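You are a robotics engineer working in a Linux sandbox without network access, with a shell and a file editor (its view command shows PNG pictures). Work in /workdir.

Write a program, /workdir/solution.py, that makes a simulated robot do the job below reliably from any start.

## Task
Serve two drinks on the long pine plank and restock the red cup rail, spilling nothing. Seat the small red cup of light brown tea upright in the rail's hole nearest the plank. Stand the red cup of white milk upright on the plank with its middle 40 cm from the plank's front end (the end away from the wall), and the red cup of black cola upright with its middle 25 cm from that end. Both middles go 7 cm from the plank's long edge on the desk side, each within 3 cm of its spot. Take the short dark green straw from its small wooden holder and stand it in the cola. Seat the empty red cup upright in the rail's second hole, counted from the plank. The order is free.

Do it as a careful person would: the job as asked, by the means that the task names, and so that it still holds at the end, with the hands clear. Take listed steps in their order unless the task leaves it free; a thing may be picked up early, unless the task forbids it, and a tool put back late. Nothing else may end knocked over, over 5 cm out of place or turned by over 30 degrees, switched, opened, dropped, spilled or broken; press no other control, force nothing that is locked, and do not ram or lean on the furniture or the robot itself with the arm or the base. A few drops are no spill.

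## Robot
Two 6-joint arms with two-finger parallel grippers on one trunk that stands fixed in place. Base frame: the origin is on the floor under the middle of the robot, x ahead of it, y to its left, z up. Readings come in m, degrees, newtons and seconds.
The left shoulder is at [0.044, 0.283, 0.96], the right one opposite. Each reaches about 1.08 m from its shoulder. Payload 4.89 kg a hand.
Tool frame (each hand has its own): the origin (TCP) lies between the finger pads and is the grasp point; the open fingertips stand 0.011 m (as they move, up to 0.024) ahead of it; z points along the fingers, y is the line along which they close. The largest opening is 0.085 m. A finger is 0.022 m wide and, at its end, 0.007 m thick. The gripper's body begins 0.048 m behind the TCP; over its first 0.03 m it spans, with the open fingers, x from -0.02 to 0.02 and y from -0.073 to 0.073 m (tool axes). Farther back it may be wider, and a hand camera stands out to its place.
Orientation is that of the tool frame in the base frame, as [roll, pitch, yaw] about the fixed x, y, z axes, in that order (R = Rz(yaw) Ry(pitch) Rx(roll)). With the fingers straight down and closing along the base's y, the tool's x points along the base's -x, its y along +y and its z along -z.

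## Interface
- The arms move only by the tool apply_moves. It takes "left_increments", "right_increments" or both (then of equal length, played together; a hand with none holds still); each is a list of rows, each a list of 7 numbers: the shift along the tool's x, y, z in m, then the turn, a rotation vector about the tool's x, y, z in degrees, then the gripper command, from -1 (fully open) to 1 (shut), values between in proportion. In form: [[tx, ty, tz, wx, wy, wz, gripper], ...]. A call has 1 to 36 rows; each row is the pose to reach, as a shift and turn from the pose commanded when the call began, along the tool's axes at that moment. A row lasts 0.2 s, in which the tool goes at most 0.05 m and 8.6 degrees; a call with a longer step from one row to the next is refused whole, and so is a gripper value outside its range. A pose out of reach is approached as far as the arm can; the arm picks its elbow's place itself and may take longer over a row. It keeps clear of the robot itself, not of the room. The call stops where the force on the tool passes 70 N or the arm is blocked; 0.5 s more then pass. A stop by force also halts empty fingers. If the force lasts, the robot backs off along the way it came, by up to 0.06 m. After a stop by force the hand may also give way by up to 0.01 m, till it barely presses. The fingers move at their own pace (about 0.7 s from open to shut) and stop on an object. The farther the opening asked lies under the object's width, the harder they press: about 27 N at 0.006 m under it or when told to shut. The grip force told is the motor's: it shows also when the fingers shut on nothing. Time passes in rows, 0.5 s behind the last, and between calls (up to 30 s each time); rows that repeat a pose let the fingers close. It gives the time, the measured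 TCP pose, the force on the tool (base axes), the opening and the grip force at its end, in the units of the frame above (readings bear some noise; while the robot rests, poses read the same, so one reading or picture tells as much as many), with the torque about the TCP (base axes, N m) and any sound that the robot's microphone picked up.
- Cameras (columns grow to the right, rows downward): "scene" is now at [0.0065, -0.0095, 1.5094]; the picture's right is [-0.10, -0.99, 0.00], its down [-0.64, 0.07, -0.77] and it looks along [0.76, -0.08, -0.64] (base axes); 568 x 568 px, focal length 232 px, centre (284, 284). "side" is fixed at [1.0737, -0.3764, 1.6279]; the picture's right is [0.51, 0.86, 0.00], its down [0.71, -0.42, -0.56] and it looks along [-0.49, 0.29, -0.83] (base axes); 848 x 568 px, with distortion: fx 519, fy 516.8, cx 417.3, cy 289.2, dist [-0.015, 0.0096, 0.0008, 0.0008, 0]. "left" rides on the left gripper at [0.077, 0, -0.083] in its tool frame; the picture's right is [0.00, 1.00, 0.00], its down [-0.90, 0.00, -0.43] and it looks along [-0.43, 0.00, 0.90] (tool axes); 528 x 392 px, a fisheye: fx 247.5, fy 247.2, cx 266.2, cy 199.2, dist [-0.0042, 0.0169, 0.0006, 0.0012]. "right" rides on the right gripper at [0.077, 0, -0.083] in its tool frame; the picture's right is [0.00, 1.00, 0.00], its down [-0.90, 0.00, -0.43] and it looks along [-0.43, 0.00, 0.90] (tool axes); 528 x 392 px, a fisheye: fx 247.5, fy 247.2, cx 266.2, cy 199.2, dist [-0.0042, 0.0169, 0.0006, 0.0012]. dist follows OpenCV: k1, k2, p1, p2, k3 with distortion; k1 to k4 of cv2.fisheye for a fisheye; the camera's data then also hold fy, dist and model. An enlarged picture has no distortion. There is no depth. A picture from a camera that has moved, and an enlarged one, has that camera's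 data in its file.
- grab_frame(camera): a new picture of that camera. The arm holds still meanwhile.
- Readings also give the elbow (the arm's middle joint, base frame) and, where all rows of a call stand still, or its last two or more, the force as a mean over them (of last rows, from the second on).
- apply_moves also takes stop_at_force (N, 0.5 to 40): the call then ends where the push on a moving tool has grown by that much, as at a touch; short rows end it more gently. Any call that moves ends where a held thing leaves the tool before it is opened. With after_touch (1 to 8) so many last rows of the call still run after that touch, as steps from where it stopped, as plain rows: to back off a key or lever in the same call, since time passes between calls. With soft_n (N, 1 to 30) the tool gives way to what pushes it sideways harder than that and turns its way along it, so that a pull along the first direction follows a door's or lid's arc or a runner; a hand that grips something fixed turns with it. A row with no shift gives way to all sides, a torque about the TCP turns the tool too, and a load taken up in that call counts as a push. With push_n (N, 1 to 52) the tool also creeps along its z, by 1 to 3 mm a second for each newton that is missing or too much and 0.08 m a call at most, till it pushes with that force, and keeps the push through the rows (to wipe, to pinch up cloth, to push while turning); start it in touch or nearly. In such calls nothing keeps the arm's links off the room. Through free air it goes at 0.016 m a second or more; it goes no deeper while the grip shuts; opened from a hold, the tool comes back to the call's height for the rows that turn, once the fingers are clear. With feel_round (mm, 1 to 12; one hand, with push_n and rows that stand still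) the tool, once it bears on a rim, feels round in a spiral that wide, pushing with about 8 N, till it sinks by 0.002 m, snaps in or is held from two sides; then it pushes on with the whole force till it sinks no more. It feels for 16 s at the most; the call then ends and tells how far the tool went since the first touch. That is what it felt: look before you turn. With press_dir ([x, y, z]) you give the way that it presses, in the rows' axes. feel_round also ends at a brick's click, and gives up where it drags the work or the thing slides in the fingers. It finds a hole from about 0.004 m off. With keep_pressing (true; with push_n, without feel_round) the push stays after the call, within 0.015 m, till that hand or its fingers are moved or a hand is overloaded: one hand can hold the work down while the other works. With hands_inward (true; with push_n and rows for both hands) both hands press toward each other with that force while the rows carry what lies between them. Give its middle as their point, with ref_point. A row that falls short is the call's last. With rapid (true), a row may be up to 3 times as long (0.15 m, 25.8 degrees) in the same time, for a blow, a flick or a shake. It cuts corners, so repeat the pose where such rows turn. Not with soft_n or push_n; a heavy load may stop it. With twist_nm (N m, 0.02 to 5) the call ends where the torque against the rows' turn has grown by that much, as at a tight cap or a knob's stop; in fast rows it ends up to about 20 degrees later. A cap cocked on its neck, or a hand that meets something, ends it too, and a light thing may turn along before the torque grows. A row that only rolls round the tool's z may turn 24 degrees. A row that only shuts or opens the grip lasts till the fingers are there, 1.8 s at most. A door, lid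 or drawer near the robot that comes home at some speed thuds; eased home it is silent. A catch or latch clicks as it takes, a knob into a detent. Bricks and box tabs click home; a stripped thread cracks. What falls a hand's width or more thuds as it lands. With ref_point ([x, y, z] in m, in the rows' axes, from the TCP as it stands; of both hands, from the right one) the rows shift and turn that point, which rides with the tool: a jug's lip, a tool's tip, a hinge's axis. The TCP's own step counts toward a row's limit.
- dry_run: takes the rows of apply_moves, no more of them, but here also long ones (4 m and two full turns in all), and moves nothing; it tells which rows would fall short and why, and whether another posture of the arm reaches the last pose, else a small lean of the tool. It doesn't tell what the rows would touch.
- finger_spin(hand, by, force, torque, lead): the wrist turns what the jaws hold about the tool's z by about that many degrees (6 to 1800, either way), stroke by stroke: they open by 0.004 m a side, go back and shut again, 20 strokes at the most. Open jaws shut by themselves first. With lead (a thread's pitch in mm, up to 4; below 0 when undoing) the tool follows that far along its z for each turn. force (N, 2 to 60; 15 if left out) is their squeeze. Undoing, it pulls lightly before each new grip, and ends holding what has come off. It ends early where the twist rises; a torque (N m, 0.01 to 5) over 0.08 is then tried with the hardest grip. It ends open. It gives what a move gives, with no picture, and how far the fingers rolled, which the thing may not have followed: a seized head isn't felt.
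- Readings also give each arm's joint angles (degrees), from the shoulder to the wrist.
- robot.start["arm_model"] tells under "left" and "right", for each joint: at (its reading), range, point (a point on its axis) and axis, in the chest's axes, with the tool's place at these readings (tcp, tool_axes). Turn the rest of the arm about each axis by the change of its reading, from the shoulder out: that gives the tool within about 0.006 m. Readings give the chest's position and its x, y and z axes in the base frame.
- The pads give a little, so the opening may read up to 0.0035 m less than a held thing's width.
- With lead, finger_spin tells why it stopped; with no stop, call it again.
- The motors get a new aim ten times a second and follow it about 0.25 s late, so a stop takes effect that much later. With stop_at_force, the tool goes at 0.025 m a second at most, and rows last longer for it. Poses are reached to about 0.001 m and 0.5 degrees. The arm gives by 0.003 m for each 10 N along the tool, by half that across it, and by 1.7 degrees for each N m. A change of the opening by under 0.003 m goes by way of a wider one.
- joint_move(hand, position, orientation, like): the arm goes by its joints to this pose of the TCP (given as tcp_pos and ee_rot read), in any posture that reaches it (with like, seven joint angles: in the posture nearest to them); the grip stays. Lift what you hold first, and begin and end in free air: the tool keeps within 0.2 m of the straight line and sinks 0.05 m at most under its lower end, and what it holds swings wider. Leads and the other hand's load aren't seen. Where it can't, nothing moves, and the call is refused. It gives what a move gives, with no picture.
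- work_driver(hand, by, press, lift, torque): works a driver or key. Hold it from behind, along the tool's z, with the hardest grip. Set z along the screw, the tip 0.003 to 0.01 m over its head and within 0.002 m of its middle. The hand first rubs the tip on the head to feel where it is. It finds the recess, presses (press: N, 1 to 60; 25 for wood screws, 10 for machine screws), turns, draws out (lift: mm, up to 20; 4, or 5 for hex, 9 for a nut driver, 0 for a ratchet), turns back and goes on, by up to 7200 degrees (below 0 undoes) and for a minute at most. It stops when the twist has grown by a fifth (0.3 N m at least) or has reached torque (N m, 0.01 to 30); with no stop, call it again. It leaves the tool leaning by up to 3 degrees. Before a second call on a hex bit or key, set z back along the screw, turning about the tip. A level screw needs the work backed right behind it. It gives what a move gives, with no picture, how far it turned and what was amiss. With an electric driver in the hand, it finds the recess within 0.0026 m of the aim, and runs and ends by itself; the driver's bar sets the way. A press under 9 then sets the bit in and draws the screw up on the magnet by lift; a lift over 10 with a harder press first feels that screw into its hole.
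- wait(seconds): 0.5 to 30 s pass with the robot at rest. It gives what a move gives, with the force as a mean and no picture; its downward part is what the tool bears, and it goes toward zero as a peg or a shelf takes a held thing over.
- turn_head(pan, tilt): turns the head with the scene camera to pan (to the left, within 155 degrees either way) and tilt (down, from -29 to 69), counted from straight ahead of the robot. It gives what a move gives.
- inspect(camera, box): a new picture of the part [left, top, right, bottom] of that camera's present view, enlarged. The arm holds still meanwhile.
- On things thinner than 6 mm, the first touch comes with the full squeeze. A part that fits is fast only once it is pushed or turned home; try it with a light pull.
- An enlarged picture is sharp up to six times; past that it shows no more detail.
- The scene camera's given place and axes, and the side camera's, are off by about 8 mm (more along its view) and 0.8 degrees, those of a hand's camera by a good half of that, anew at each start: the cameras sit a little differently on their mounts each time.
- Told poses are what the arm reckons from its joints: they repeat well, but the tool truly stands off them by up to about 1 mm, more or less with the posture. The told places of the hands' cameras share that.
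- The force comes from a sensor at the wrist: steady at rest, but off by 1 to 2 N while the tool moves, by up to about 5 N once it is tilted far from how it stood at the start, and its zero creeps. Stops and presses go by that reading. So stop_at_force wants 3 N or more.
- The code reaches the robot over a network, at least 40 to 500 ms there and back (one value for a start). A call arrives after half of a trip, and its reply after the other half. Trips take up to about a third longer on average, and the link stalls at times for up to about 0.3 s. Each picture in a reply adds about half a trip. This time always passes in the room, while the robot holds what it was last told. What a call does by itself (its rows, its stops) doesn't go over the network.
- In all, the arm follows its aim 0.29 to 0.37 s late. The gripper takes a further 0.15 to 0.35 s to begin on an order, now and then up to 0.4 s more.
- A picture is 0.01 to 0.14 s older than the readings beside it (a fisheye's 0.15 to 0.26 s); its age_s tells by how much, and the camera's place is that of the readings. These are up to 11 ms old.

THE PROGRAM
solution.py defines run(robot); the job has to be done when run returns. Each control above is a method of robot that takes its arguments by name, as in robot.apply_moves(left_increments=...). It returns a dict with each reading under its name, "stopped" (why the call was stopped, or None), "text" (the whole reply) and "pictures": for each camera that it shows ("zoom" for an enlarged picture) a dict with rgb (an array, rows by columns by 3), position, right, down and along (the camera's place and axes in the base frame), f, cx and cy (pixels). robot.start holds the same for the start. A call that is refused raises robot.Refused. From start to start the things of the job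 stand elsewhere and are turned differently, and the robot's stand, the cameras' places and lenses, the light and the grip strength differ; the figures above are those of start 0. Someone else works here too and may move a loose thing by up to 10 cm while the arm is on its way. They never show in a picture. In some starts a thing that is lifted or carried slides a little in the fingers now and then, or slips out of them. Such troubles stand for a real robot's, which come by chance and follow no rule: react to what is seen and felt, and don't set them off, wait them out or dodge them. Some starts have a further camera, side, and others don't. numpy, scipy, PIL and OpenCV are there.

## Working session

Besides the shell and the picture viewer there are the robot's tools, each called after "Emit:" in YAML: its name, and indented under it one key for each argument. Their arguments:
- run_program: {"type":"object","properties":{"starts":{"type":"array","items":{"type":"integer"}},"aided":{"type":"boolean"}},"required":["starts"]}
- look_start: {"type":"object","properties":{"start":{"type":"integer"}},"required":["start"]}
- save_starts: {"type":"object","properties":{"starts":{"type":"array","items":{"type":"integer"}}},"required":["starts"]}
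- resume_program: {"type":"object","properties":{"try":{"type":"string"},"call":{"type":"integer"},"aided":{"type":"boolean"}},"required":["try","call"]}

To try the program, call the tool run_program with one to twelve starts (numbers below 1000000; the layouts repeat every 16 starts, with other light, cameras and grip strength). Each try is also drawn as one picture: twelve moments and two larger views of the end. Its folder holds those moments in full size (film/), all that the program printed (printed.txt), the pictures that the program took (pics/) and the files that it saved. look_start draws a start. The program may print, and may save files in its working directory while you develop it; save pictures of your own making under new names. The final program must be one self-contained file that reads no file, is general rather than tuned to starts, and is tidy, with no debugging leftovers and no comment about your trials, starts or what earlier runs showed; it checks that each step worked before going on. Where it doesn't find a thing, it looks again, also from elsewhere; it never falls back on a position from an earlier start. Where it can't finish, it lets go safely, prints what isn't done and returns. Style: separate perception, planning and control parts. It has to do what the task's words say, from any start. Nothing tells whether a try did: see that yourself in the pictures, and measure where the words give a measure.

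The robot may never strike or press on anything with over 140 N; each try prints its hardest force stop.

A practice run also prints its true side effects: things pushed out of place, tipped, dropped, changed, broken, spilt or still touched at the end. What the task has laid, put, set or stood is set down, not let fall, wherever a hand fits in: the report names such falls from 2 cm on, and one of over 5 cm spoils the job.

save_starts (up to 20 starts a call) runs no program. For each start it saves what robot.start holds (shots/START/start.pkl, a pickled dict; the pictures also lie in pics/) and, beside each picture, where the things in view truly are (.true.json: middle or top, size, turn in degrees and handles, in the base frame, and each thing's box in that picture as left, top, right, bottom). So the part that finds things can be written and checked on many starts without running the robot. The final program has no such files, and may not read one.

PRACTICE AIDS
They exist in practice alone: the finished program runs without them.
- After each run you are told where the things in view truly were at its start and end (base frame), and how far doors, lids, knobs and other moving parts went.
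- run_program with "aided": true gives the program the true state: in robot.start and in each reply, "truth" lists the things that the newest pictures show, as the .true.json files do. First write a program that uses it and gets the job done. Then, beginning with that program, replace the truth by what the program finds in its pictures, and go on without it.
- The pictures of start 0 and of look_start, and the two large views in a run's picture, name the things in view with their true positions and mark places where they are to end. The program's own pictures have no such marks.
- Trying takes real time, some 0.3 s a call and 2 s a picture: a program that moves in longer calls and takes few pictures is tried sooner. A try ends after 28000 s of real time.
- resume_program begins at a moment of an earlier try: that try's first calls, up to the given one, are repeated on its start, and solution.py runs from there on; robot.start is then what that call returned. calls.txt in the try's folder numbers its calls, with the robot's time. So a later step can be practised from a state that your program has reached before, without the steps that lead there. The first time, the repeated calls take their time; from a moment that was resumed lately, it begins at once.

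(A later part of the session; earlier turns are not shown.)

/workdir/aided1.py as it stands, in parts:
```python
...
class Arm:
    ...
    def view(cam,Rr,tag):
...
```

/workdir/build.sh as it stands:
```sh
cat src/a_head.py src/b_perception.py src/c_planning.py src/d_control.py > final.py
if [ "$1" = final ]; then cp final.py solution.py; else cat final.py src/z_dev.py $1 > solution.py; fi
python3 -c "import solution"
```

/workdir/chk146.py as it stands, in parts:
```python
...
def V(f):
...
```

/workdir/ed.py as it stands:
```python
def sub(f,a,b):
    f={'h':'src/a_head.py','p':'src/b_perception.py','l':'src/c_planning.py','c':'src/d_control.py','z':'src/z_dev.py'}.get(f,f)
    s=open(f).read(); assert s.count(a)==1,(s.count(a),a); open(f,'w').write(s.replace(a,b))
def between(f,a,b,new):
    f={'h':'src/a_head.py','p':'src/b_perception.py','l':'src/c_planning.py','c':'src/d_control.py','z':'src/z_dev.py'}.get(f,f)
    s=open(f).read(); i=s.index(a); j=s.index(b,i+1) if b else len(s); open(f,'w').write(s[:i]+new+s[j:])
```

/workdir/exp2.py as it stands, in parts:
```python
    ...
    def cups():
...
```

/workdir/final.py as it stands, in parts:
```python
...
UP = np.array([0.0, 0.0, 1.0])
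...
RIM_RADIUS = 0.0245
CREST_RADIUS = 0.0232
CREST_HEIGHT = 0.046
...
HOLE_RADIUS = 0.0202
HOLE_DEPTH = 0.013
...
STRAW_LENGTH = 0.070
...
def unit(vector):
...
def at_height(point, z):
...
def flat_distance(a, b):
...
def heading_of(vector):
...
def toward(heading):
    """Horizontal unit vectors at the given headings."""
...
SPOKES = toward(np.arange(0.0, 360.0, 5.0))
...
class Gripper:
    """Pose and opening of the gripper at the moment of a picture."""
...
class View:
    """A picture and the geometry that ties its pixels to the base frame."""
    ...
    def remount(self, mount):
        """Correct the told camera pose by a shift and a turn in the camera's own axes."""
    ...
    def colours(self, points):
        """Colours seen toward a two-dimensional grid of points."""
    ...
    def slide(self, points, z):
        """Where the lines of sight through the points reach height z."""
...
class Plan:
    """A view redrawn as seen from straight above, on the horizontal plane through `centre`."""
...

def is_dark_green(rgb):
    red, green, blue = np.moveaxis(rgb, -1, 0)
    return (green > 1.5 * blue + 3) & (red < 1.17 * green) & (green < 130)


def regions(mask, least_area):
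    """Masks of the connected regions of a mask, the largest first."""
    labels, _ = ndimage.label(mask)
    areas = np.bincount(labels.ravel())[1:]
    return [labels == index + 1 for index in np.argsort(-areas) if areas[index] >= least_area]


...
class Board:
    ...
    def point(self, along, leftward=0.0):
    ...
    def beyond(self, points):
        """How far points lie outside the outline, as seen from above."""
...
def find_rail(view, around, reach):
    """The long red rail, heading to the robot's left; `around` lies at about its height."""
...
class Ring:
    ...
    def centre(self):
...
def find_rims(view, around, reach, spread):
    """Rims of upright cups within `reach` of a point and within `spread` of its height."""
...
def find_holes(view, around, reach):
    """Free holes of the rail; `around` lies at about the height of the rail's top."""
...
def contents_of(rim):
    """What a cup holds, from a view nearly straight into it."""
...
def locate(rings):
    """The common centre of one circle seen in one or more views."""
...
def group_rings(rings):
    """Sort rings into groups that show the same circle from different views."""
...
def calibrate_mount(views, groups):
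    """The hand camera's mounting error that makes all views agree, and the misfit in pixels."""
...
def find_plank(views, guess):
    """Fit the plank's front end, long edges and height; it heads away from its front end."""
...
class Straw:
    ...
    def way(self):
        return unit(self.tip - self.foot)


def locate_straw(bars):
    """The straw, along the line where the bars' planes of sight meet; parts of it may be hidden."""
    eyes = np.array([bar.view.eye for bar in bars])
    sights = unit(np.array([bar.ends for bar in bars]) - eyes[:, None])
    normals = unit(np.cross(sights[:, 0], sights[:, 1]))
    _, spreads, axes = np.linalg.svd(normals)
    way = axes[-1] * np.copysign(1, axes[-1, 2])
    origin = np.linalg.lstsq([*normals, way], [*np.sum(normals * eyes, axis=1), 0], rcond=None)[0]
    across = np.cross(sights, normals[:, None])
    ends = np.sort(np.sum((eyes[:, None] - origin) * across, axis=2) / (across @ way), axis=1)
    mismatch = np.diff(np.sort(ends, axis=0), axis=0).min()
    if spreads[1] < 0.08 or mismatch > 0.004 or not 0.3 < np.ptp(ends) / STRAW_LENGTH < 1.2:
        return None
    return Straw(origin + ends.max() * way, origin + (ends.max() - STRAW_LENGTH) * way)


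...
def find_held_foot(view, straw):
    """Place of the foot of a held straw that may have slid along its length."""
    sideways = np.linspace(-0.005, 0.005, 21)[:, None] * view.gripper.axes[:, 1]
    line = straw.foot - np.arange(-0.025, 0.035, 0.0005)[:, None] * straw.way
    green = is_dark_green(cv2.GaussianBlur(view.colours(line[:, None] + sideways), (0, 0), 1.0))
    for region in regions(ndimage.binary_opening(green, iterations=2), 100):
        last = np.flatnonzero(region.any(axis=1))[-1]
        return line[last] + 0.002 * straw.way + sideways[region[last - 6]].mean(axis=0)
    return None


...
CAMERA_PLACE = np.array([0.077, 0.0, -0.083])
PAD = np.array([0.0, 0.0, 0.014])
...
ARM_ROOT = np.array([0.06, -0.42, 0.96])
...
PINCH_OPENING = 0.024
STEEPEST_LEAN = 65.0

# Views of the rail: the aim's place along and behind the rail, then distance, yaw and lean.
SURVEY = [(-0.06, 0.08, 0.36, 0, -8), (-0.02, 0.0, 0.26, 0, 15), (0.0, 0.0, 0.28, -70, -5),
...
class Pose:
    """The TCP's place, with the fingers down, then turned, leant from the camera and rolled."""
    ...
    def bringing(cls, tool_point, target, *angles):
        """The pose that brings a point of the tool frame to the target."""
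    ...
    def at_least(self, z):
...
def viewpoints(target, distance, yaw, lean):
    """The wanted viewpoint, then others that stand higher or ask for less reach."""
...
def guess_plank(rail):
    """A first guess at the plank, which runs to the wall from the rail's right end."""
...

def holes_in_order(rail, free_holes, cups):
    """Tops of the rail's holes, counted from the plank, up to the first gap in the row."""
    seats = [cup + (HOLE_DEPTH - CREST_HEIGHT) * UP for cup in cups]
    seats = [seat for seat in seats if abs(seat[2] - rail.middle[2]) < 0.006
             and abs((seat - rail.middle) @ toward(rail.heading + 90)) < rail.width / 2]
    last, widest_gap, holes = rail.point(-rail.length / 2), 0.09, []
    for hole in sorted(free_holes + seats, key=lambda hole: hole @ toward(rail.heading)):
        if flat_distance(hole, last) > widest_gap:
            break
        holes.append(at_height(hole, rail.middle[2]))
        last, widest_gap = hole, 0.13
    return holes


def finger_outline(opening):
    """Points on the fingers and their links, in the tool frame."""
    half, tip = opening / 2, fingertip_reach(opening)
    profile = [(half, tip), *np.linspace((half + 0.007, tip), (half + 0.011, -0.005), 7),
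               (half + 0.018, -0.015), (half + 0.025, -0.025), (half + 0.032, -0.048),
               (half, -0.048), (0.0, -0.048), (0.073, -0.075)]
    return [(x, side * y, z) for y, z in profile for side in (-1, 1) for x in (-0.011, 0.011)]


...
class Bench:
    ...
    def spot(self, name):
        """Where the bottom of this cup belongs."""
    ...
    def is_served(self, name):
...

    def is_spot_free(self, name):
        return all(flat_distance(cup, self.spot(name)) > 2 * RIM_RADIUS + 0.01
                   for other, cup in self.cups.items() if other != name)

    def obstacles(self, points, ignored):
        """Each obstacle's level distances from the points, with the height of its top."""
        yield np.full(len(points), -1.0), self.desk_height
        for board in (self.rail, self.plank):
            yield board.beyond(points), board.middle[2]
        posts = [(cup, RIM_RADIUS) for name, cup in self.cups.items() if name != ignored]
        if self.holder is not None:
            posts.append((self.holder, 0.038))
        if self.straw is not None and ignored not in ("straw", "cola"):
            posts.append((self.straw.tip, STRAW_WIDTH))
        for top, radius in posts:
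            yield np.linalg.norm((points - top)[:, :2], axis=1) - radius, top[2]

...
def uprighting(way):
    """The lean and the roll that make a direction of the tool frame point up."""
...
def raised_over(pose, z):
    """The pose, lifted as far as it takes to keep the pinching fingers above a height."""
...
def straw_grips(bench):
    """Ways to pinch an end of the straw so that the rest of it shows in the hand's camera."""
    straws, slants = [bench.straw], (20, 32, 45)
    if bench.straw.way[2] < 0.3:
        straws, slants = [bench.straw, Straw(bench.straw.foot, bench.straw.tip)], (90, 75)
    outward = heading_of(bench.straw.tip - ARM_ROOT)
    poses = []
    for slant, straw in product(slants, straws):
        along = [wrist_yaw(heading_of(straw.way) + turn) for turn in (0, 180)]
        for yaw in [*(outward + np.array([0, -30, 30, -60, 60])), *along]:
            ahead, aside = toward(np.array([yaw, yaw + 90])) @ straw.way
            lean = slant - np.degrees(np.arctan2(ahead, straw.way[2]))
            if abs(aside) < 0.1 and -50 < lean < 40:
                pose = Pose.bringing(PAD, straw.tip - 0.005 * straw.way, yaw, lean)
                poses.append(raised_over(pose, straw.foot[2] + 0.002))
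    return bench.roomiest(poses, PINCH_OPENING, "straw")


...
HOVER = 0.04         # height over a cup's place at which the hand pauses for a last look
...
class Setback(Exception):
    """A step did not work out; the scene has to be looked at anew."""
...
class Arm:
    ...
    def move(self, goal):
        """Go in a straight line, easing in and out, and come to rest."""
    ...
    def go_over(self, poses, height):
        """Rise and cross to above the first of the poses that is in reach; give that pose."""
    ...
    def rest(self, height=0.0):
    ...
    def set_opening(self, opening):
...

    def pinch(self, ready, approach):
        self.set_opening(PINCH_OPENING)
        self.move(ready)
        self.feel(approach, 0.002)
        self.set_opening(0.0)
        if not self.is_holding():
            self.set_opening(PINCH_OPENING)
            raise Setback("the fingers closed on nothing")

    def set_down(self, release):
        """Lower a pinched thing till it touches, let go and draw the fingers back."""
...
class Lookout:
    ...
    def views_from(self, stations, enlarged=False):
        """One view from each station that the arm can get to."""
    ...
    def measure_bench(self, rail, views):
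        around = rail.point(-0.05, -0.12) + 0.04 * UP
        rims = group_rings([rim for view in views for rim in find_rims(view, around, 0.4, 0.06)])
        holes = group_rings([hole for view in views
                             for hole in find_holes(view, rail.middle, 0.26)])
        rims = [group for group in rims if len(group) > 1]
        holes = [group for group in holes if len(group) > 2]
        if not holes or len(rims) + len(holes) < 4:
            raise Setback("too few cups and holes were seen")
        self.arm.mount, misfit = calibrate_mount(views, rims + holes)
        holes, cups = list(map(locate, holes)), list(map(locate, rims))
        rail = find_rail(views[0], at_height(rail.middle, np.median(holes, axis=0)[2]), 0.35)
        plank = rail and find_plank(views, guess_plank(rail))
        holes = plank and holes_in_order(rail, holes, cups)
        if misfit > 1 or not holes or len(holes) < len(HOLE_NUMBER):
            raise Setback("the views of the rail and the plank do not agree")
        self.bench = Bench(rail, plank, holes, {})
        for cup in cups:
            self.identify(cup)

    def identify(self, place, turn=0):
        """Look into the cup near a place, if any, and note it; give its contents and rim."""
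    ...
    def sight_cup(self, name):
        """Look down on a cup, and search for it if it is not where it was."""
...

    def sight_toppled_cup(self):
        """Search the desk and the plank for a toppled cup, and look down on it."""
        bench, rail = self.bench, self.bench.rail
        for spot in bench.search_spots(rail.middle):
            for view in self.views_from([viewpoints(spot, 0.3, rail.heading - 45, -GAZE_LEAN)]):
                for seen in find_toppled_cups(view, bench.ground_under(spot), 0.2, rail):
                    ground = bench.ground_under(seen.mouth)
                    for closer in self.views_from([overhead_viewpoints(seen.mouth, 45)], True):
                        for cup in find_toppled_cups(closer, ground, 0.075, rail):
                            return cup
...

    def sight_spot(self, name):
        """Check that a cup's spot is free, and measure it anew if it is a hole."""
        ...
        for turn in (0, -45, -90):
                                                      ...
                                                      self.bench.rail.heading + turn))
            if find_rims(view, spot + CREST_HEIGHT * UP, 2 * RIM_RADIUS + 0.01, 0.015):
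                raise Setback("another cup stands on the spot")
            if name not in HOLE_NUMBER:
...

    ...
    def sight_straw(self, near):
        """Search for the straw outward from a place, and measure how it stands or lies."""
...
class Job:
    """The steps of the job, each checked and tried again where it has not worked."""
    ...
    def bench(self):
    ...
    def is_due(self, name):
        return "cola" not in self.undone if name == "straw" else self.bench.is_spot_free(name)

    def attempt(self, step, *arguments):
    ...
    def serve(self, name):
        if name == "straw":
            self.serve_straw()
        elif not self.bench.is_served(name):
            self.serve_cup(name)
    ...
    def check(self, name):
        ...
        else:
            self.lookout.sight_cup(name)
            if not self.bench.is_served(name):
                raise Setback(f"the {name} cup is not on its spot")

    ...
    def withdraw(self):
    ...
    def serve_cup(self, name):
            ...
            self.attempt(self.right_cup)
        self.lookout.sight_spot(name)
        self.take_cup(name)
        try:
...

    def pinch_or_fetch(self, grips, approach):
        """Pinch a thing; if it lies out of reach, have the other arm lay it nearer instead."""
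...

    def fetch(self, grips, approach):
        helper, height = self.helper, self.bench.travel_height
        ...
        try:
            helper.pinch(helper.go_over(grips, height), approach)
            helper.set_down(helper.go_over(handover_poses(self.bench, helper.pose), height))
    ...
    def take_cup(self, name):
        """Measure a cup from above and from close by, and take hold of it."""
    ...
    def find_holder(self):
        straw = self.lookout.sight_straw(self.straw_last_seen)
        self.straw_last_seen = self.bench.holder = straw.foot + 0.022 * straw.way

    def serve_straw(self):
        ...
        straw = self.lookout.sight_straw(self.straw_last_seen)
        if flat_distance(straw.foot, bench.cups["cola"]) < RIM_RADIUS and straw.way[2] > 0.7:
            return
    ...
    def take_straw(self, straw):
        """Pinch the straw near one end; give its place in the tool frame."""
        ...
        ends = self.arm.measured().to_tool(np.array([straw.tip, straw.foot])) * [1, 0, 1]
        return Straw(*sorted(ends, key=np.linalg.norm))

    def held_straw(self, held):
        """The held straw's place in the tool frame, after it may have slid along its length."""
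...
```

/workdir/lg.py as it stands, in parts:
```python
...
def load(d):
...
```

```bash
cd /workdir && cat > chk146c.py <<'EOF'
from final import *
from chk146 import V
import glob
import re
for d in sorted(glob.glob('runs/04[26]_start*')):
    views=[V(f) for f in sorted(glob.glob(d+'/pics/*_right.png'))[1:8]]
    rail=find_rail(views[0],np.array([0.52,0.05,0.788]),0.35)
    around = rail.point(-0.05, -0.12) + 0.04 * UP
    rims=[g for g in group_rings([r for v in views for r in find_rims(v,around,0.4,0.06)]) if len(g)>1]
    holes=[g for g in group_rings([h for v in views for h in find_holes(v,rail.middle,0.26)]) if len(g)>2]
    m,e=calibrate_mount(views,rims+holes)
    hz=np.median([locate(h)[2] for h in holes]); cs=[locate(r) for r in rims]
    c=min([c for c in cs if abs(c[2]-0.821)<0.01],key=lambda c:c[1]); zs=[]
    for f in sorted(glob.glob(d+'/pics/*_zoom.png')):
        v=V(f); v.remount(m)
        if flat_distance(v.eye,c)<0.02: zs+=[r.centre[2] for r in find_rims(v,c,0.01,0.03)]
    print(d[-3:],'mount z %.1f'%(m[2]*1000),'holes %.1f'%(hz*1000),'crossed-spot %.1f'%(1000*(c[2]-hz-0.033)),'single-spot',np.round(1000*(np.array(zs)-hz-0.033),1))
EOF
python3 chk146c.py
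```

```text
128 mount z -6.3 holes 787.0 crossed-spot 1.2 single-spot [5.8 6.1 5.9 5.8]
129 mount z 9.4 holes 787.6 crossed-spot -0.0 single-spot [4.3 4.6 4.4 4.4]
130 mount z 1.8 holes 787.5 crossed-spot 0.4 single-spot [4.3 4.5 4.1 4.4]
131 mount z 1.5 holes 787.1 crossed-spot 1.4 single-spot [6.6 6.5]
132 mount z -6.6 holes 786.2 crossed-spot 1.6 single-spot [6.3 6.3 6.1 6.2]
133 mount z -9.8 holes 787.4 crossed-spot 0.3 single-spot [4.8 5.1 5.  5. ]
134 mount z -8.9 holes 787.3 crossed-spot 0.1 single-spot [4.7 4.9 4.7 4.9]
135 mount z -2.2 holes 788.2 crossed-spot 0.6 single-spot [5.6 5.6 5.3 5.5]
136 mount z 3.6 holes 787.5 crossed-spot 0.5 single-spot [5.3 5.3 4.9 5. ]
137 mount z 9.6 holes 788.0 crossed-spot 0.4 single-spot [4.9 4.8 4.8 4.7]
138 mount z 0.5 holes 788.3 crossed-spot -0.1 single-spot [4.3 4.3 3.8 3.7]
139 mount z -2.2 holes 787.7 crossed-spot 0.9 single-spot [6.3 7.9 7.2 7. ]
140 mount z 1.4 holes 788.5 crossed-spot 0.2 single-spot [4.5 4.9 4.8 4.8]
141 mount z -1.3 holes 787.8 crossed-spot 0.5 single-spot [5.4 5.3 5.2 5.1]
142 mount z -1.6 holes 787.5 crossed-spot 0.3 single-spot [5.2 5.4 4.9 5.4]
143 mount z -4.3 holes 788.6 crossed-spot -0.1 single-spot [4.  4.1 4.2 3.9]
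144 mount z 0.7 holes 788.8 crossed-spot -0.1 single-spot [4.6 4.8 4.6 4.6]
145 mount z -2.5 holes 787.4 crossed-spot 0.3 single-spot [4.7 5.  4.8 4.9]
146 mount z -12.7 holes 783.2 crossed-spot 4.3 single-spot [9.3 9.4 9.2]
147 mount z -3.1 holes 787.3 crossed-spot 0.6 single-spot [5.  6.2 5.4]
148 mount z -6.4 holes 783.6 crossed-spot 4.4 single-spot [9.5 9.7 9.4 9.5]
149 mount z -4.5 holes 788.5 crossed-spot 0.2 single-spot [5.3 5.7 5.2 5.7]
150 mount z -8.6 holes 788.3 crossed-spot -0.3 single-spot [3.4 3.5 3.7 3.5]
151 mount z -0.2 holes 788.3 crossed-spot 0.4 single-spot [5.4 5.5 5.4 5.1]
```

```bash
cd /workdir && python3 - <<'EOF'
from ed import *
# perception
between('p','def is_dark_green','def regions','''def is_dark_green(rgb, tinge=0):
    """`tinge` allows for the red that bleeds from the wood into a streak a few pixels wide."""
    red, green, blue = np.moveaxis(rgb, -1, 0)
    return (green > 1.5 * blue + 3) & (red < np.maximum(1.17 * green, green + tinge)) & (green < 130)


'''.replace('''    return (green > 1.5 * blue + 3) & (red < np.maximum(1.17 * green, green + tinge)) & (green < 130)
''','''    most_red = np.maximum(1.17 * green, green + tinge)
    return (green > 1.5 * blue + 3) & (red < most_red) & (green < 130)
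'''))
sub('p','''    green = is_dark_green(cv2.GaussianBlur(view.colours(line[:, None] + sideways), (0, 0), 1.0))
    for region in regions(ndimage.binary_opening(green, iterations=2), 100):''','''    strip = cv2.GaussianBlur(view.colours(line[:, None] + sideways), (0, 0), 1.0)
    for region in regions(ndimage.binary_opening(is_dark_green(strip, 16), iterations=2), 100):''')
sub('p','''        return unit(self.tip - self.foot)

''','''        return unit(self.tip - self.foot)

    def whole(self):
        """The straw at its full length, counted from its tip."""
        return Straw(self.tip, self.tip - STRAW_LENGTH * self.way)

    def reversed(self):
        return Straw(self.foot, self.tip)

''')
sub('p','''"""The straw, along the line where the bars' planes of sight meet; parts of it may be hidden."""''','''"""The part of the straw that shows, along the line where the bars' planes of sight meet."""''')
sub('p','''origin + (ends.max() - STRAW_LENGTH) * way)''','''origin + ends.min() * way)''')
# planning
sub('l','''    straws, slants = [bench.straw], (20, 32, 45)
    if bench.straw.way[2] < 0.3:
        straws, slants = [bench.straw, Straw(bench.straw.foot, bench.straw.tip)], (90, 75)''','''    straws, slants = [bench.straw.whole()], (20, 32, 45)
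    if bench.straw.way[2] < 0.3:
        straws, slants = [bench.straw, bench.straw.reversed()], (90, 75)''')
between('l','    def is_spot_free','    def obstacles','''    def cups_on_spot(self, name):
        """The cups that take up some of this cup's spot."""
        return {other for other, cup in self.cups.items()
                if flat_distance(cup, self.spot(name)) < CUP_SPACING}

''')
sub('l','''STEEPEST_LEAN = 65.0
''','''STEEPEST_LEAN = 65.0
CUP_SPACING = 2 * RIM_RADIUS + 0.01
''')
# control
sub('c','''            if find_rims(view, spot + CREST_HEIGHT * UP, 2 * RIM_RADIUS + 0.01, 0.015):
                raise Setback("another cup stands on the spot")''','''            for rim in find_rims(view, spot + CREST_HEIGHT * UP, CUP_SPACING, 0.015):
                found, _ = self.identify(rim.centre)
                if found:
                    raise Setback(f"the {found} cup already stands on the spot")''')
sub('c','''    def sight_toppled_cup(self):''','''    def sight_from_side(self, name, rim):
        """Fix a cup's height, which a view from above tells only roughly."""
        outward = heading_of(rim.centre - ARM_ROOT)
        stations = [viewpoints(rim.centre, 0.2, outward + turn, 20) for turn in (45, -45)]
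        others = [other for view in self.views_from(stations, enlarged=True)
                  for other in find_rims(view, rim.centre, 0.015, 0.02)]
        self.bench.cups[name] = locate([rim, *others])

    def sight_toppled_cup(self):''')
sub('c','''        return "cola" not in self.undone if name == "straw" else self.bench.is_spot_free(name)''','''        if name == "straw":
            return "cola" not in self.undone
        return self.bench.cups_on_spot(name) <= {name}''')
sub('c','''            self.lookout.sight_cup(name)
            if not self.bench.is_served(name):
''','''            rim = self.lookout.sight_cup(name)
            if not self.bench.is_served(name):
                self.lookout.sight_from_side(name, rim)
            if not self.bench.is_served(name):
''')
sub('c','''        self.lookout.sight_spot(name)
        self.take_cup(name)''','''        if name not in self.bench.cups_on_spot(name):
            self.lookout.sight_spot(name)
        self.take_cup(name)''')
between('c','    def pinch_or_fetch','    def fetch','''    def pinch(self, arm, grips, approach, height):
        """Pinch a thing with the first grip in reach, leaving those that have failed till last."""
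        grip = arm.go_over(sorted(grips, key=self.bench.failures_like), height)
        if not arm.pinch(grip, approach):
            self.bench.failed_grips.append(grip)
            raise Setback("the fingers closed on nothing")

    def pinch_or_fetch(self, grips, approach):
        """Pinch a thing; if it lies out of reach, have the other arm lay it nearer instead."""
        try:
            self.pinch(self.arm, grips, approach, self.bench.travel_height + HOVER)
        except OutOfReach:
            self.fetch([grip for grip in grips if abs(grip.lean) <= 30], approach)
            raise

''')
sub('c','''            helper.pinch(helper.go_over(grips, height), approach)''','''            self.pinch(helper, grips, approach, height)''')
sub('c','''    def pinch(self, ready, approach):
''','''    def pinch(self, ready, approach):
        """Approach by feel and shut the fingers; tell whether they hold something."""
''')
sub('c','''            self.set_opening(PINCH_OPENING)
            raise Setback("the fingers closed on nothing")
''','''            self.set_opening(PINCH_OPENING)
            return False
        return True
''')
sub('c','''        straw = self.lookout.sight_straw(self.straw_last_seen)
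        self.straw_last_seen = self.bench.holder''','''        straw = self.lookout.sight_straw(self.straw_last_seen).whole()
        self.straw_last_seen = self.bench.holder''')
sub('c','''        if flat_distance(straw.foot, bench.cups["cola"]) < RIM_RADIUS and straw.way[2] > 0.7:''','''        if flat_distance(straw.whole().foot, rim.centre) < RIM_RADIUS and straw.way[2] > 0.7:''')
sub('c','''        return Straw(*sorted(ends, key=np.linalg.norm))
''','''        return Straw(*sorted(ends, key=np.linalg.norm)).whole()
''')
EOF
cp final.py final_old.py; sh build.sh final; awk 'length>100' solution.py; cat > chk_held.py <<'EOF'
import final,final_old,glob,json,numpy as np
from PIL import Image
from final import *
M=Rotation.from_matrix(np.transpose([[0,1,0],[-0.9029,0,-0.4298],[-0.4298,0,0.9029]])).as_matrix()
out=[]
for d in sorted(glob.glob('runs/04[026]_start*')):
    for f in sorted(glob.glob(d+'/pics/*_right.png'))[20:]:
        q=json.load(open(f[:-3]+'json'))
        R=Rotation.from_matrix(np.transpose([q['right'],q['down'],q['along']])).as_matrix()@M.T
        p=np.array(q['position'])-R@CAMERA_PLACE
        if abs(np.degrees(np.arccos(-R[2,2]))-20)>5 or abs(R[2,1])>0.02 or not 0.95<p[2]<0.99 or p[1]<0.1: continue
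        q['rgb']=np.array(Image.open(f).convert('RGB'))
        tip=p+R@PAD+0.0*UP; res=[]
        for m in (final_old,final):
            r=m.find_held_foot(m.View(q,m.Gripper(p,R,0.005)),m.Straw(tip,tip-0.07*UP))
            res.append(None if r is None else round(1000*float((r-tip)[2]),1))
        out.append(f'{d[-3:]}:{res[0]}/{res[1]}')
print(' '.join(out))
EOF
python3 chk_held.py
```

```text
118:-59.0/-59.0 119:-52.0/-52.0 120:-56.5/-60.0 121:-58.5/-58.5 122:-54.5/-54.5 123:-56.5/-56.5 124:None/None 125:None/-64.0 126:-56.5/-58.5 127:None/None 128:None/None 129:-58.0/-59.5 130:-60.5/-61.5 131:-59.5/-59.5 132:-66.5/-68.0 133:-66.5/-68.5 134:-62.5/-62.5 135:None/-64.0 136:-63.0/-65.0 137:-57.5/-59.0 138:None/-51.0 139:-61.0/-61.5 140:None/None 141:-57.5/-58.5 142:-57.5/-58.5 143:-56.0/-56.5 144:None/-62.5 144:None/-62.5 144:None/-62.5 144:None/-61.5 145:-59.0/-61.0 146:-57.5/-63.5 147:-58.0/-58.0 148:None/-54.5 149:-61.5/-61.5 150:-63.5/-65.5 151:-57.0/-58.5
```

```bash
cd /workdir && cat > chk146d.py <<'EOF'
from final import *
from chk146 import V
import glob
from PIL import Image
def survey(d):
    views=[V(f) for f in sorted(glob.glob(d+'/pics/*_right.png'))[1:8]]
    rail=find_rail(views[0],np.array([0.52,0.05,0.788]),0.35)
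    around = rail.point(-0.05, -0.12) + 0.04 * UP
    rims=[g for g in group_rings([r for v in views for r in find_rims(v,around,0.4,0.06)]) if len(g)>1]
    holes=[g for g in group_rings([h for v in views for h in find_holes(v,rail.middle,0.26)]) if len(g)>2]
    m,e=calibrate_mount(views,rims+holes)
    return views,rims,holes,m,e
if __name__=='__main__':
  rows=[]
  for d in ('runs/046_start146','runs/046_start148','runs/046_start145'):
    views,rims,holes,m,e=survey(d)
    print(d,e,[(len(g),np.round(locate(g)*1000,1)) for g in holes],[(len(g),round(locate(g)[2]*1000,1)) for g in rims])
    for g in holes[:3]:
        c=at_height(locate(g),0.788); row=[]
        for v in views:
            p=Plan(v,c,0.03,0.0004); im=p.rgb.clip(0,255).astype(np.uint8).copy()
            for r in g:
                if r.view is v:
                    for q in v.slide(r.centre+SPOKES[::3]*HOLE_RADIUS,0.788):
                        i,j=((q-c)[:2]/0.0004+75).astype(int); cv2.circle(im,(int(j),int(i)),1,(0,255,255),-1)
            row.append(im)
        rows.append(np.hstack(row))
  Image.fromarray(np.vstack(rows)).save('v146d.png')
EOF
python3 chk146d.py
```

```text
runs/046_start146 0.13517405249922027 [(6, array([567.9, -65.4, 786.5])), (3, array([565.4, 200.7, 779.8]))] [(7, np.float64(820.5)), (7, np.float64(820.7)), (4, np.float64(795.4)), (5, np.float64(853.6))]
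runs/046_start148 0.16952772275476 [(4, array([566. , 202.6, 779.7])), (6, array([568.5, -64. , 787.5]))] [(7, np.float64(821.0)), (7, np.float64(821.2)), (5, np.float64(853.8)), (7, np.float64(796.2))]
runs/046_start145 0.08801417878297887 [(6, array([567.9, -65.2, 788. ])), (5, array([565.1, 200.2, 786.8]))] [(7, np.float64(820.7)), (7, np.float64(821.0)), (7, np.float64(795.9)), (6, np.float64(853.7))]
```

View /workdir/v146d.png

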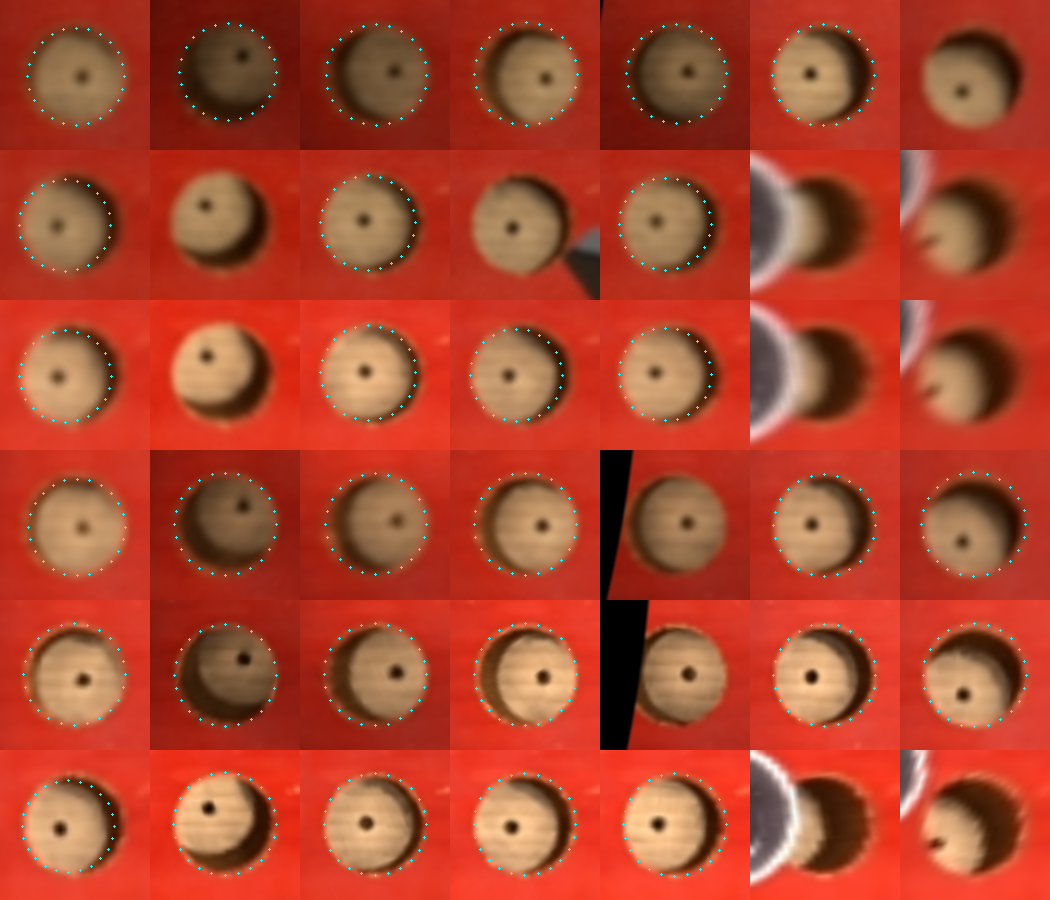

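```bash
cd /workdir && python3 - <<'EOF'
from ed import *
between('l','def holes_in_order','def finger_outline','''def taken_holes(free_holes, cups):
    """Tops of the holes under those cups that stand level with the free holes."""
    tops = [cup + (HOLE_DEPTH - CREST_HEIGHT) * UP for cup in cups]
    return [top for top in tops if any(abs(top[2] - hole[2]) < 0.009 for hole in free_holes)]


def holes_in_order(rail, holes):
    """Tops of the rail's holes, counted from the plank, up to the first gap in the row."""
    on_rail = [hole for hole in holes if rail.beyond(hole) < 0]
    last, widest_gap, row = rail.point(-rail.length / 2), 0.09, []
    for hole in sorted(on_rail, key=lambda hole: hole @ toward(rail.heading)):
        if flat_distance(hole, last) > widest_gap:
            break
        row.append(at_height(hole, rail.middle[2]))
        last, widest_gap = hole, 0.13
    return row


''')
sub('c','''        rail = find_rail(views[0], at_height(rail.middle, np.median''','''        holes += taken_holes(holes, cups)
        rail = find_rail(views[0], at_height(rail.middle, np.median''')
sub('c','holes_in_order(rail, holes, cups)','holes_in_order(rail, holes)')
EOF
sh build.sh final; cat > chk_all.py <<'EOF'
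import final,final_old,glob,json,numpy as np,sys
from PIL import Image
from final import *
from chk146d import survey
from chk146 import V
from multiprocessing import Pool
M=Rotation.from_matrix(np.transpose([[0,1,0],[-0.9029,0,-0.4298],[-0.4298,0,0.9029]])).as_matrix()
def one(d):
    views,rims,hs,mount,e=survey(d)
    holes,cups=list(map(locate,hs)),list(map(locate,rims)); holes+=taken_holes(holes,cups)
    rail=find_rail(views[0],np.array([0.52,0.05,np.median(holes,axis=0)[2]]),0.35)
    row=holes_in_order(rail,holes); pl=find_plank(views,guess_plank(rail))
    s=f'{d[-3:]} rail {rail.middle[2]*1000:.1f} n{len(row)} gap {flat_distance(row[0],rail.point(-rail.length/2))*1000:.0f} views {[len(g) for g in hs]} plank {pl.middle[2]*1000 if pl else 0:.1f} foot'
    for f in sorted(glob.glob(d+'/pics/*_right.png'))[20:]:
        q=json.load(open(f[:-3]+'json'))
        R=Rotation.from_matrix(np.transpose([q['right'],q['down'],q['along']])).as_matrix()@M.T
        p=np.array(q['position'])-R@CAMERA_PLACE
        if abs(np.degrees(np.arccos(-R[2,2]))-20)>5 or abs(R[2,1])>0.02 or not 0.95<p[2]<0.99 or p[1]<0.1: continue
        q['rgb']=np.array(Image.open(f).convert('RGB'))
        tip=p+R@PAD+0.0*UP; res=[]
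        for m in (final_old,final):
            v=m.View(q,m.Gripper(p,R,0.005)); v.remount(mount)
            r=m.find_held_foot(v,m.Straw(tip,tip-0.07*UP))
            res.append(None if r is None else round(1000*float((r-tip)[2]),1))
        s+=f' {res[0]}/{res[1]}'
    return s
if __name__=='__main__':
    print('\n'.join(Pool(4).map(one,sorted(glob.glob('runs/'+sys.argv[1])))))
EOF
python3 chk_all.py '04[026]_start*'
```

```text
118 rail 787.5 n4 gap 43 views [5, 7] plank 806.8 foot -58.5/-58.5
119 rail 788.7 n4 gap 45 views [6, 5] plank 807.4 foot -60.0/-60.0
120 rail 788.5 n4 gap 44 views [5, 7] plank 807.7 foot -55.5/-59.0
121 rail 788.9 n4 gap 43 views [4, 5] plank 808.6 foot -58.0/-58.0
122 rail 787.9 n4 gap 43 views [5, 6] plank 807.0 foot -59.0/-59.0
123 rail 788.1 n4 gap 44 views [7, 5] plank 806.9 foot -59.5/-59.5
124 rail 788.7 n4 gap 44 views [6, 5] plank 807.7 foot -58.5/-58.5
125 rail 788.8 n4 gap 45 views [5, 5] plank 808.5 foot -56.5/-58.5
126 rail 788.8 n4 gap 45 views [4, 6] plank 808.2 foot -57.5/-59.5
127 rail 788.9 n4 gap 45 views [4, 6] plank 807.7 foot -57.5/-58.0
128 rail 788.0 n4 gap 44 views [5, 6] plank 807.2 foot -58.0/-59.0
129 rail 787.6 n4 gap 44 views [6, 5] plank 806.7 foot -60.0/-60.0
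130 rail 787.8 n4 gap 44 views [6, 5] plank 806.5 foot -59.0/-59.5
131 rail 788.1 n4 gap 44 views [5, 7] plank 806.4 foot -59.5/-59.5
132 rail 787.3 n4 gap 43 views [4, 7] plank 806.7 foot -56.5/-58.5
133 rail 787.7 n3 gap 45 views [6] plank 806.6 foot -58.0/-60.0
134 rail 787.4 n4 gap 44 views [5, 6] plank 807.4 foot -59.0/-59.0
135 rail 788.5 n4 gap 44 views [5, 5] plank 806.5 foot None/-58.0
136 rail 788.1 n4 gap 44 views [5, 7] plank 807.1 foot -57.5/-59.5
137 rail 788.4 n4 gap 44 views [5, 6] plank 807.0 foot -57.5/-58.5
138 rail 788.4 n4 gap 44 views [6, 5] plank 806.3 foot None/-57.0
139 rail 788.2 n4 gap 44 views [5, 6] plank 808.2 foot -59.0/-60.0
140 rail 788.8 n4 gap 44 views [5, 7] plank 807.4 foot -60.0/-61.0
141 rail 788.3 n4 gap 43 views [6, 5] plank 806.8 foot -58.0/-59.0
142 rail 787.8 n4 gap 44 views [5, 6] plank 806.6 foot -58.0/-59.0
143 rail 788.8 n4 gap 43 views [7, 5] plank 807.1 foot -58.5/-59.0
144 rail 788.8 n4 gap 44 views [4, 6] plank 807.2 foot None/-59.0 None/-59.0 None/-59.0 None/-58.0
145 rail 787.8 n4 gap 44 views [6, 5] plank 806.7 foot -57.0/-58.5
146 rail 787.0 n4 gap 44 views [6, 3] plank 807.0 foot -52.0/-58.5
147 rail 787.7 n4 gap 45 views [6, 4] plank 806.5 foot -60.0/-60.0
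148 rail 787.7 n4 gap 44 views [4, 6] plank 806.8 foot None/-58.5
149 rail 788.7 n4 gap 44 views [6, 3] plank 807.9 foot -59.5/-59.5
150 rail 788.2 n4 gap 44 views [4, 7] plank 807.0 foot -58.0/-60.0
151 rail 788.7 n4 gap 44 views [6, 5] plank 807.6 foot -57.5/-59.0
```

```bash
cd /workdir && cat > chk_cont.py <<'EOF'
import glob,sys,collections
from final import *
from chk146 import V
from multiprocessing import Pool
def one(d):
    out=[]
    for f in sorted(glob.glob(d+'/pics/*_zoom.png')):
        v=V(f); c=v.slide(v.eye+v.axes@np.array([*((np.array(v.rgb.shape[1::-1])*[.5,.58]-v.middle)/v.focal),1]),0.825)
        for rim in find_rims(v,c,0.025,0.04)[:1]:
            white = np.median(rim.view.colours((rim.centre + SPOKES * CREST_RADIUS)[None])[0], axis=0)
            surface = rim.centre - 0.024 * UP + SPOKES * np.linspace(0.005, 0.014, 8)[:, None, None]
            _, green, blue = (rim.view.colours(surface).reshape(-1, 3) / white).T
            slant=np.degrees(np.arccos(unit(v.eye-rim.centre)[2]))
            out.append((contents_of(rim),np.percentile(green,25),np.median(blue/np.maximum(green,0.01)),slant,f[5:8]+':'+d[-3:]+':'+f[-12:-9]))
    return out
if __name__=='__main__':
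    R=sum(Pool(4).map(one,sorted(glob.glob('runs/'+sys.argv[1]))),[])
    for n in('cola','tea','empty','milk'):
        r=[x for x in R if x[0]==n]
        for i in (1,2):
            r.sort(key=lambda x:x[i]); print(n,len(r),'g' if i==1 else 'b/g',[(round(float(x[i]),2),int(x[3]),x[4]) for x in (r[0],r[3],r[len(r)//2],r[-4],r[-1])])
EOF
python3 chk_cont.py '04[026]_start*'; grep -c "straw_shows_in False" runs/040*/trace.txt | tr '\n' ' '
```

```text
cola 240 g [(0.02, 18, '042:133:255'), (0.02, 20, '046:143:267'), (0.04, 0, '046:142:215'), (0.06, 0, '042:139:267'), (0.07, 0, '042:139:035')]
cola 240 b/g [(0.62, 19, '042:135:250'), (0.65, 20, '040:126:265'), (0.79, 0, '042:130:047'), (0.89, 0, '046:147:036'), (0.9, 1, '046:149:146')]
tea 133 g [(0.17, 1, '042:133:082'), (0.17, 0, '046:150:079'), (0.2, 1, '040:121:076'), (0.25, 0, '040:118:106'), (0.31, 0, '042:139:104')]
tea 133 b/g [(0.61, 1, '042:137:107'), (0.65, 1, '040:121:258'), (0.73, 1, '040:125:079'), (0.78, 0, '046:145:049'), (0.79, 1, '046:147:046')]
empty 144 g [(0.12, 0, '040:126:034'), (0.13, 1, '042:133:185'), (0.22, 0, '046:145:219'), (0.33, 0, '040:121:270'), (0.36, 0, '042:139:272')]
empty 144 b/g [(0.95, 1, '040:127:183'), (0.95, 1, '042:137:265'), (1.0, 0, '042:131:354'), (1.03, 1, '040:123:259'), (1.05, 1, '046:149:182')]
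milk 133 g [(0.69, 0, '046:150:115'), (0.71, 1, '046:144:035'), (0.8, 1, '046:149:032'), (0.99, 0, '042:139:264'), (1.0, 0, '042:139:112')]
milk 133 b/g [(0.9, 1, '040:127:033'), (0.91, 0, '040:126:111'), (0.94, 21, '042:135:138'), (1.0, 0, '042:139:264'), (1.0, 1, '040:127:261')]
runs/040_start118/trace.txt:0 runs/040_start119/trace.txt:0 runs/040_start120/trace.txt:0 runs/040_start121/trace.txt:0 runs/040_start122/trace.txt:0 runs/040_start123/trace.txt:0 runs/040_start124/trace.txt:0 runs/040_start125/trace.txt:0 runs/040_start126/trace.txt:0 runs/040_start127/trace.txt:0 
```

```bash
cd /workdir && cat > chk_cont2.py <<'EOF'
import glob,sys,pickle,os
from final import *
from chk146 import V
from multiprocessing import Pool
def one(d):
    out=[]
    for f in sorted(glob.glob(d+'/pics/*_zoom.png')):
        v=V(f); c=v.slide(v.eye+v.axes@np.array([*((np.array(v.rgb.shape[1::-1])*[.5,.58]-v.middle)/v.focal),1]),0.825)
        for rim in find_rims(v,c,0.025,0.04)[:1]:
            white = np.median(rim.view.colours((rim.centre + SPOKES * CREST_RADIUS)[None])[0], axis=0)
            surface = rim.centre - 0.024 * UP + SPOKES * np.linspace(0.005, 0.014, 8)[:, None, None]
            out.append((contents_of(rim),rim.view.colours(surface).reshape(-1, 3) / white))
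    return out
if __name__=='__main__':
    R=sum(Pool(4).map(one,sorted(glob.glob('runs/04[01256]_start*'))),[])
    for ch in (0,1,2):
        for p in (25,40,50,60):
            s=''
            for n in('cola','tea','empty','milk'):
                v=[np.percentile(x[1][:,ch],p) for x in R if x[0]==n]; s+=f' {n} {min(v):.3f}-{max(v):.3f}'
            print('rgb'[ch],p,s)
EOF
python3 chk_cont2.py
```

```text
r 25  cola 0.023-0.088 tea 0.201-0.389 empty 0.160-0.536 milk 0.706-0.996
r 40  cola 0.026-0.092 tea 0.219-0.424 empty 0.209-0.644 milk 0.734-0.999
r 50  cola 0.028-0.096 tea 0.238-0.444 empty 0.279-0.691 milk 0.754-1.003
r 60  cola 0.030-0.102 tea 0.268-0.481 empty 0.323-0.713 milk 0.773-1.006
g 25  cola 0.020-0.069 tea 0.166-0.307 empty 0.112-0.460 milk 0.691-0.998
g 40  cola 0.022-0.072 tea 0.175-0.326 empty 0.153-0.550 milk 0.722-1.000
g 50  cola 0.024-0.073 tea 0.183-0.340 empty 0.217-0.589 milk 0.745-1.004
g 60  cola 0.026-0.075 tea 0.200-0.359 empty 0.258-0.611 milk 0.763-1.010
b 25  cola 0.015-0.059 tea 0.131-0.241 empty 0.112-0.466 milk 0.637-0.974
b 40  cola 0.017-0.061 tea 0.135-0.244 empty 0.154-0.562 milk 0.664-1.001
b 50  cola 0.019-0.063 tea 0.137-0.245 empty 0.217-0.601 milk 0.687-1.003
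b 60  cola 0.022-0.065 tea 0.139-0.247 empty 0.261-0.621 milk 0.704-1.004
```

```bash
cd /workdir && python3 - <<'EOF'
from ed import *
sub('p','''    _, green, blue = (rim.view.colours(surface).reshape(-1, 3) / white).T
    if np.percentile(green, 25) < 0.09:
        return "cola"
    if np.percentile(green, 25) > 0.5:
        return "milk"
    return "tea" if np.median(blue / np.maximum(green, 0.01)) < 0.84 else "empty"''','''    red, green, blue = (rim.view.colours(surface).reshape(-1, 3) / white).T
    if np.median(red) < 0.15:
        return "cola"
    if np.percentile(green, 25) > 0.58:
        return "milk"
    return "tea" if np.median(blue / np.maximum(green, 0.01)) < 0.87 else "empty"''')
EOF
cat > exp15.py <<'EOF'

def _run(robot):
    job=Job(robot); arm=job.arm
    rng=np.random.default_rng(int(robot.start['pictures']['scene']['rgb'].sum())); U=rng.uniform
    job.helper.rest(); job.lookout.survey(); bench=job.bench
    job.straw_last_seen = bench.rail.point(bench.rail.length / 2, -0.1); job.find_holder()
    home=bench.cups['empty'].copy()
    def serve(name,tag):
        for n in range(4):
            if job.attempt(job.serve,name): print('SERVED',name,tag,'try',n); return True
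        print('FAILED',name,tag)
    for n in ('tea','milk','cola'): job.attempt(job.serve,n) or job.attempt(job.serve,n)
    # a cup that stands on the rail beside its hole, then one that sits in its hole unbeknown
    top=bench.holes[1]+[0,0.043,CREST_HEIGHT]
    (job.attempt(job.take_cup,'empty') or job.attempt(job.take_cup,'empty')) and job.attempt(job.put_cup,'empty',top)
    bench.cups['empty']=home; serve('empty','on top')
    bench.cups['empty']=home; serve('empty','unbeknown')
    xr=bench.rail.middle[0]+0.046; yp=bench.plank.middle[1]+bench.plank.width/2
    cases={'corner':(xr+U(0.028,0.04),yp+U(0.045,0.06),U(60,85)),'under':(xr+U(0.1,0.2),yp+U(0.03,0.05),U(60,120)),'rail':(xr+U(0.026,0.035),yp+U(0.12,0.2),U(75,95))}
    for h,(x,y,head) in cases.items():
        def lay():
            held=job.take_straw(job.lookout.sight_straw(job.straw_last_seen))
            arm.move(arm.pose.at_least(bench.travel_height+0.03)); held=job.held_straw(held)
            lean=uprighting(held.way)[0]-90
            if lean<-40:
                p=Pose.bringing(held.foot,np.array([xr+0.13,yp+0.15,bench.desk_height]),0,-20)
                arm.set_down(arm.go_over([p],bench.travel_height+0.03)); job.straw_last_seen=at_height(p.position,bench.rail.middle[2]); return lay()
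            p=raised_over(Pose.bringing(held.tip,np.array([x,y,bench.desk_height+0.006]),head,lean),bench.desk_height+0.002)
            job.straw_last_seen=at_height(p.position,bench.rail.middle[2])
            arm.set_down(arm.go_over([p],bench.travel_height+0.03))
        for n in range(4):
            if job.attempt(lay): print('PICKED on try',n,'LAID',h,round(1000*(x-xr)),round(1000*(y-yp)),round(head)); break
        else: print('FAILED before',h); break
    serve('straw',h)
    job.withdraw()
EOF
sh build.sh exp15.py
```

```text
(no output)
```

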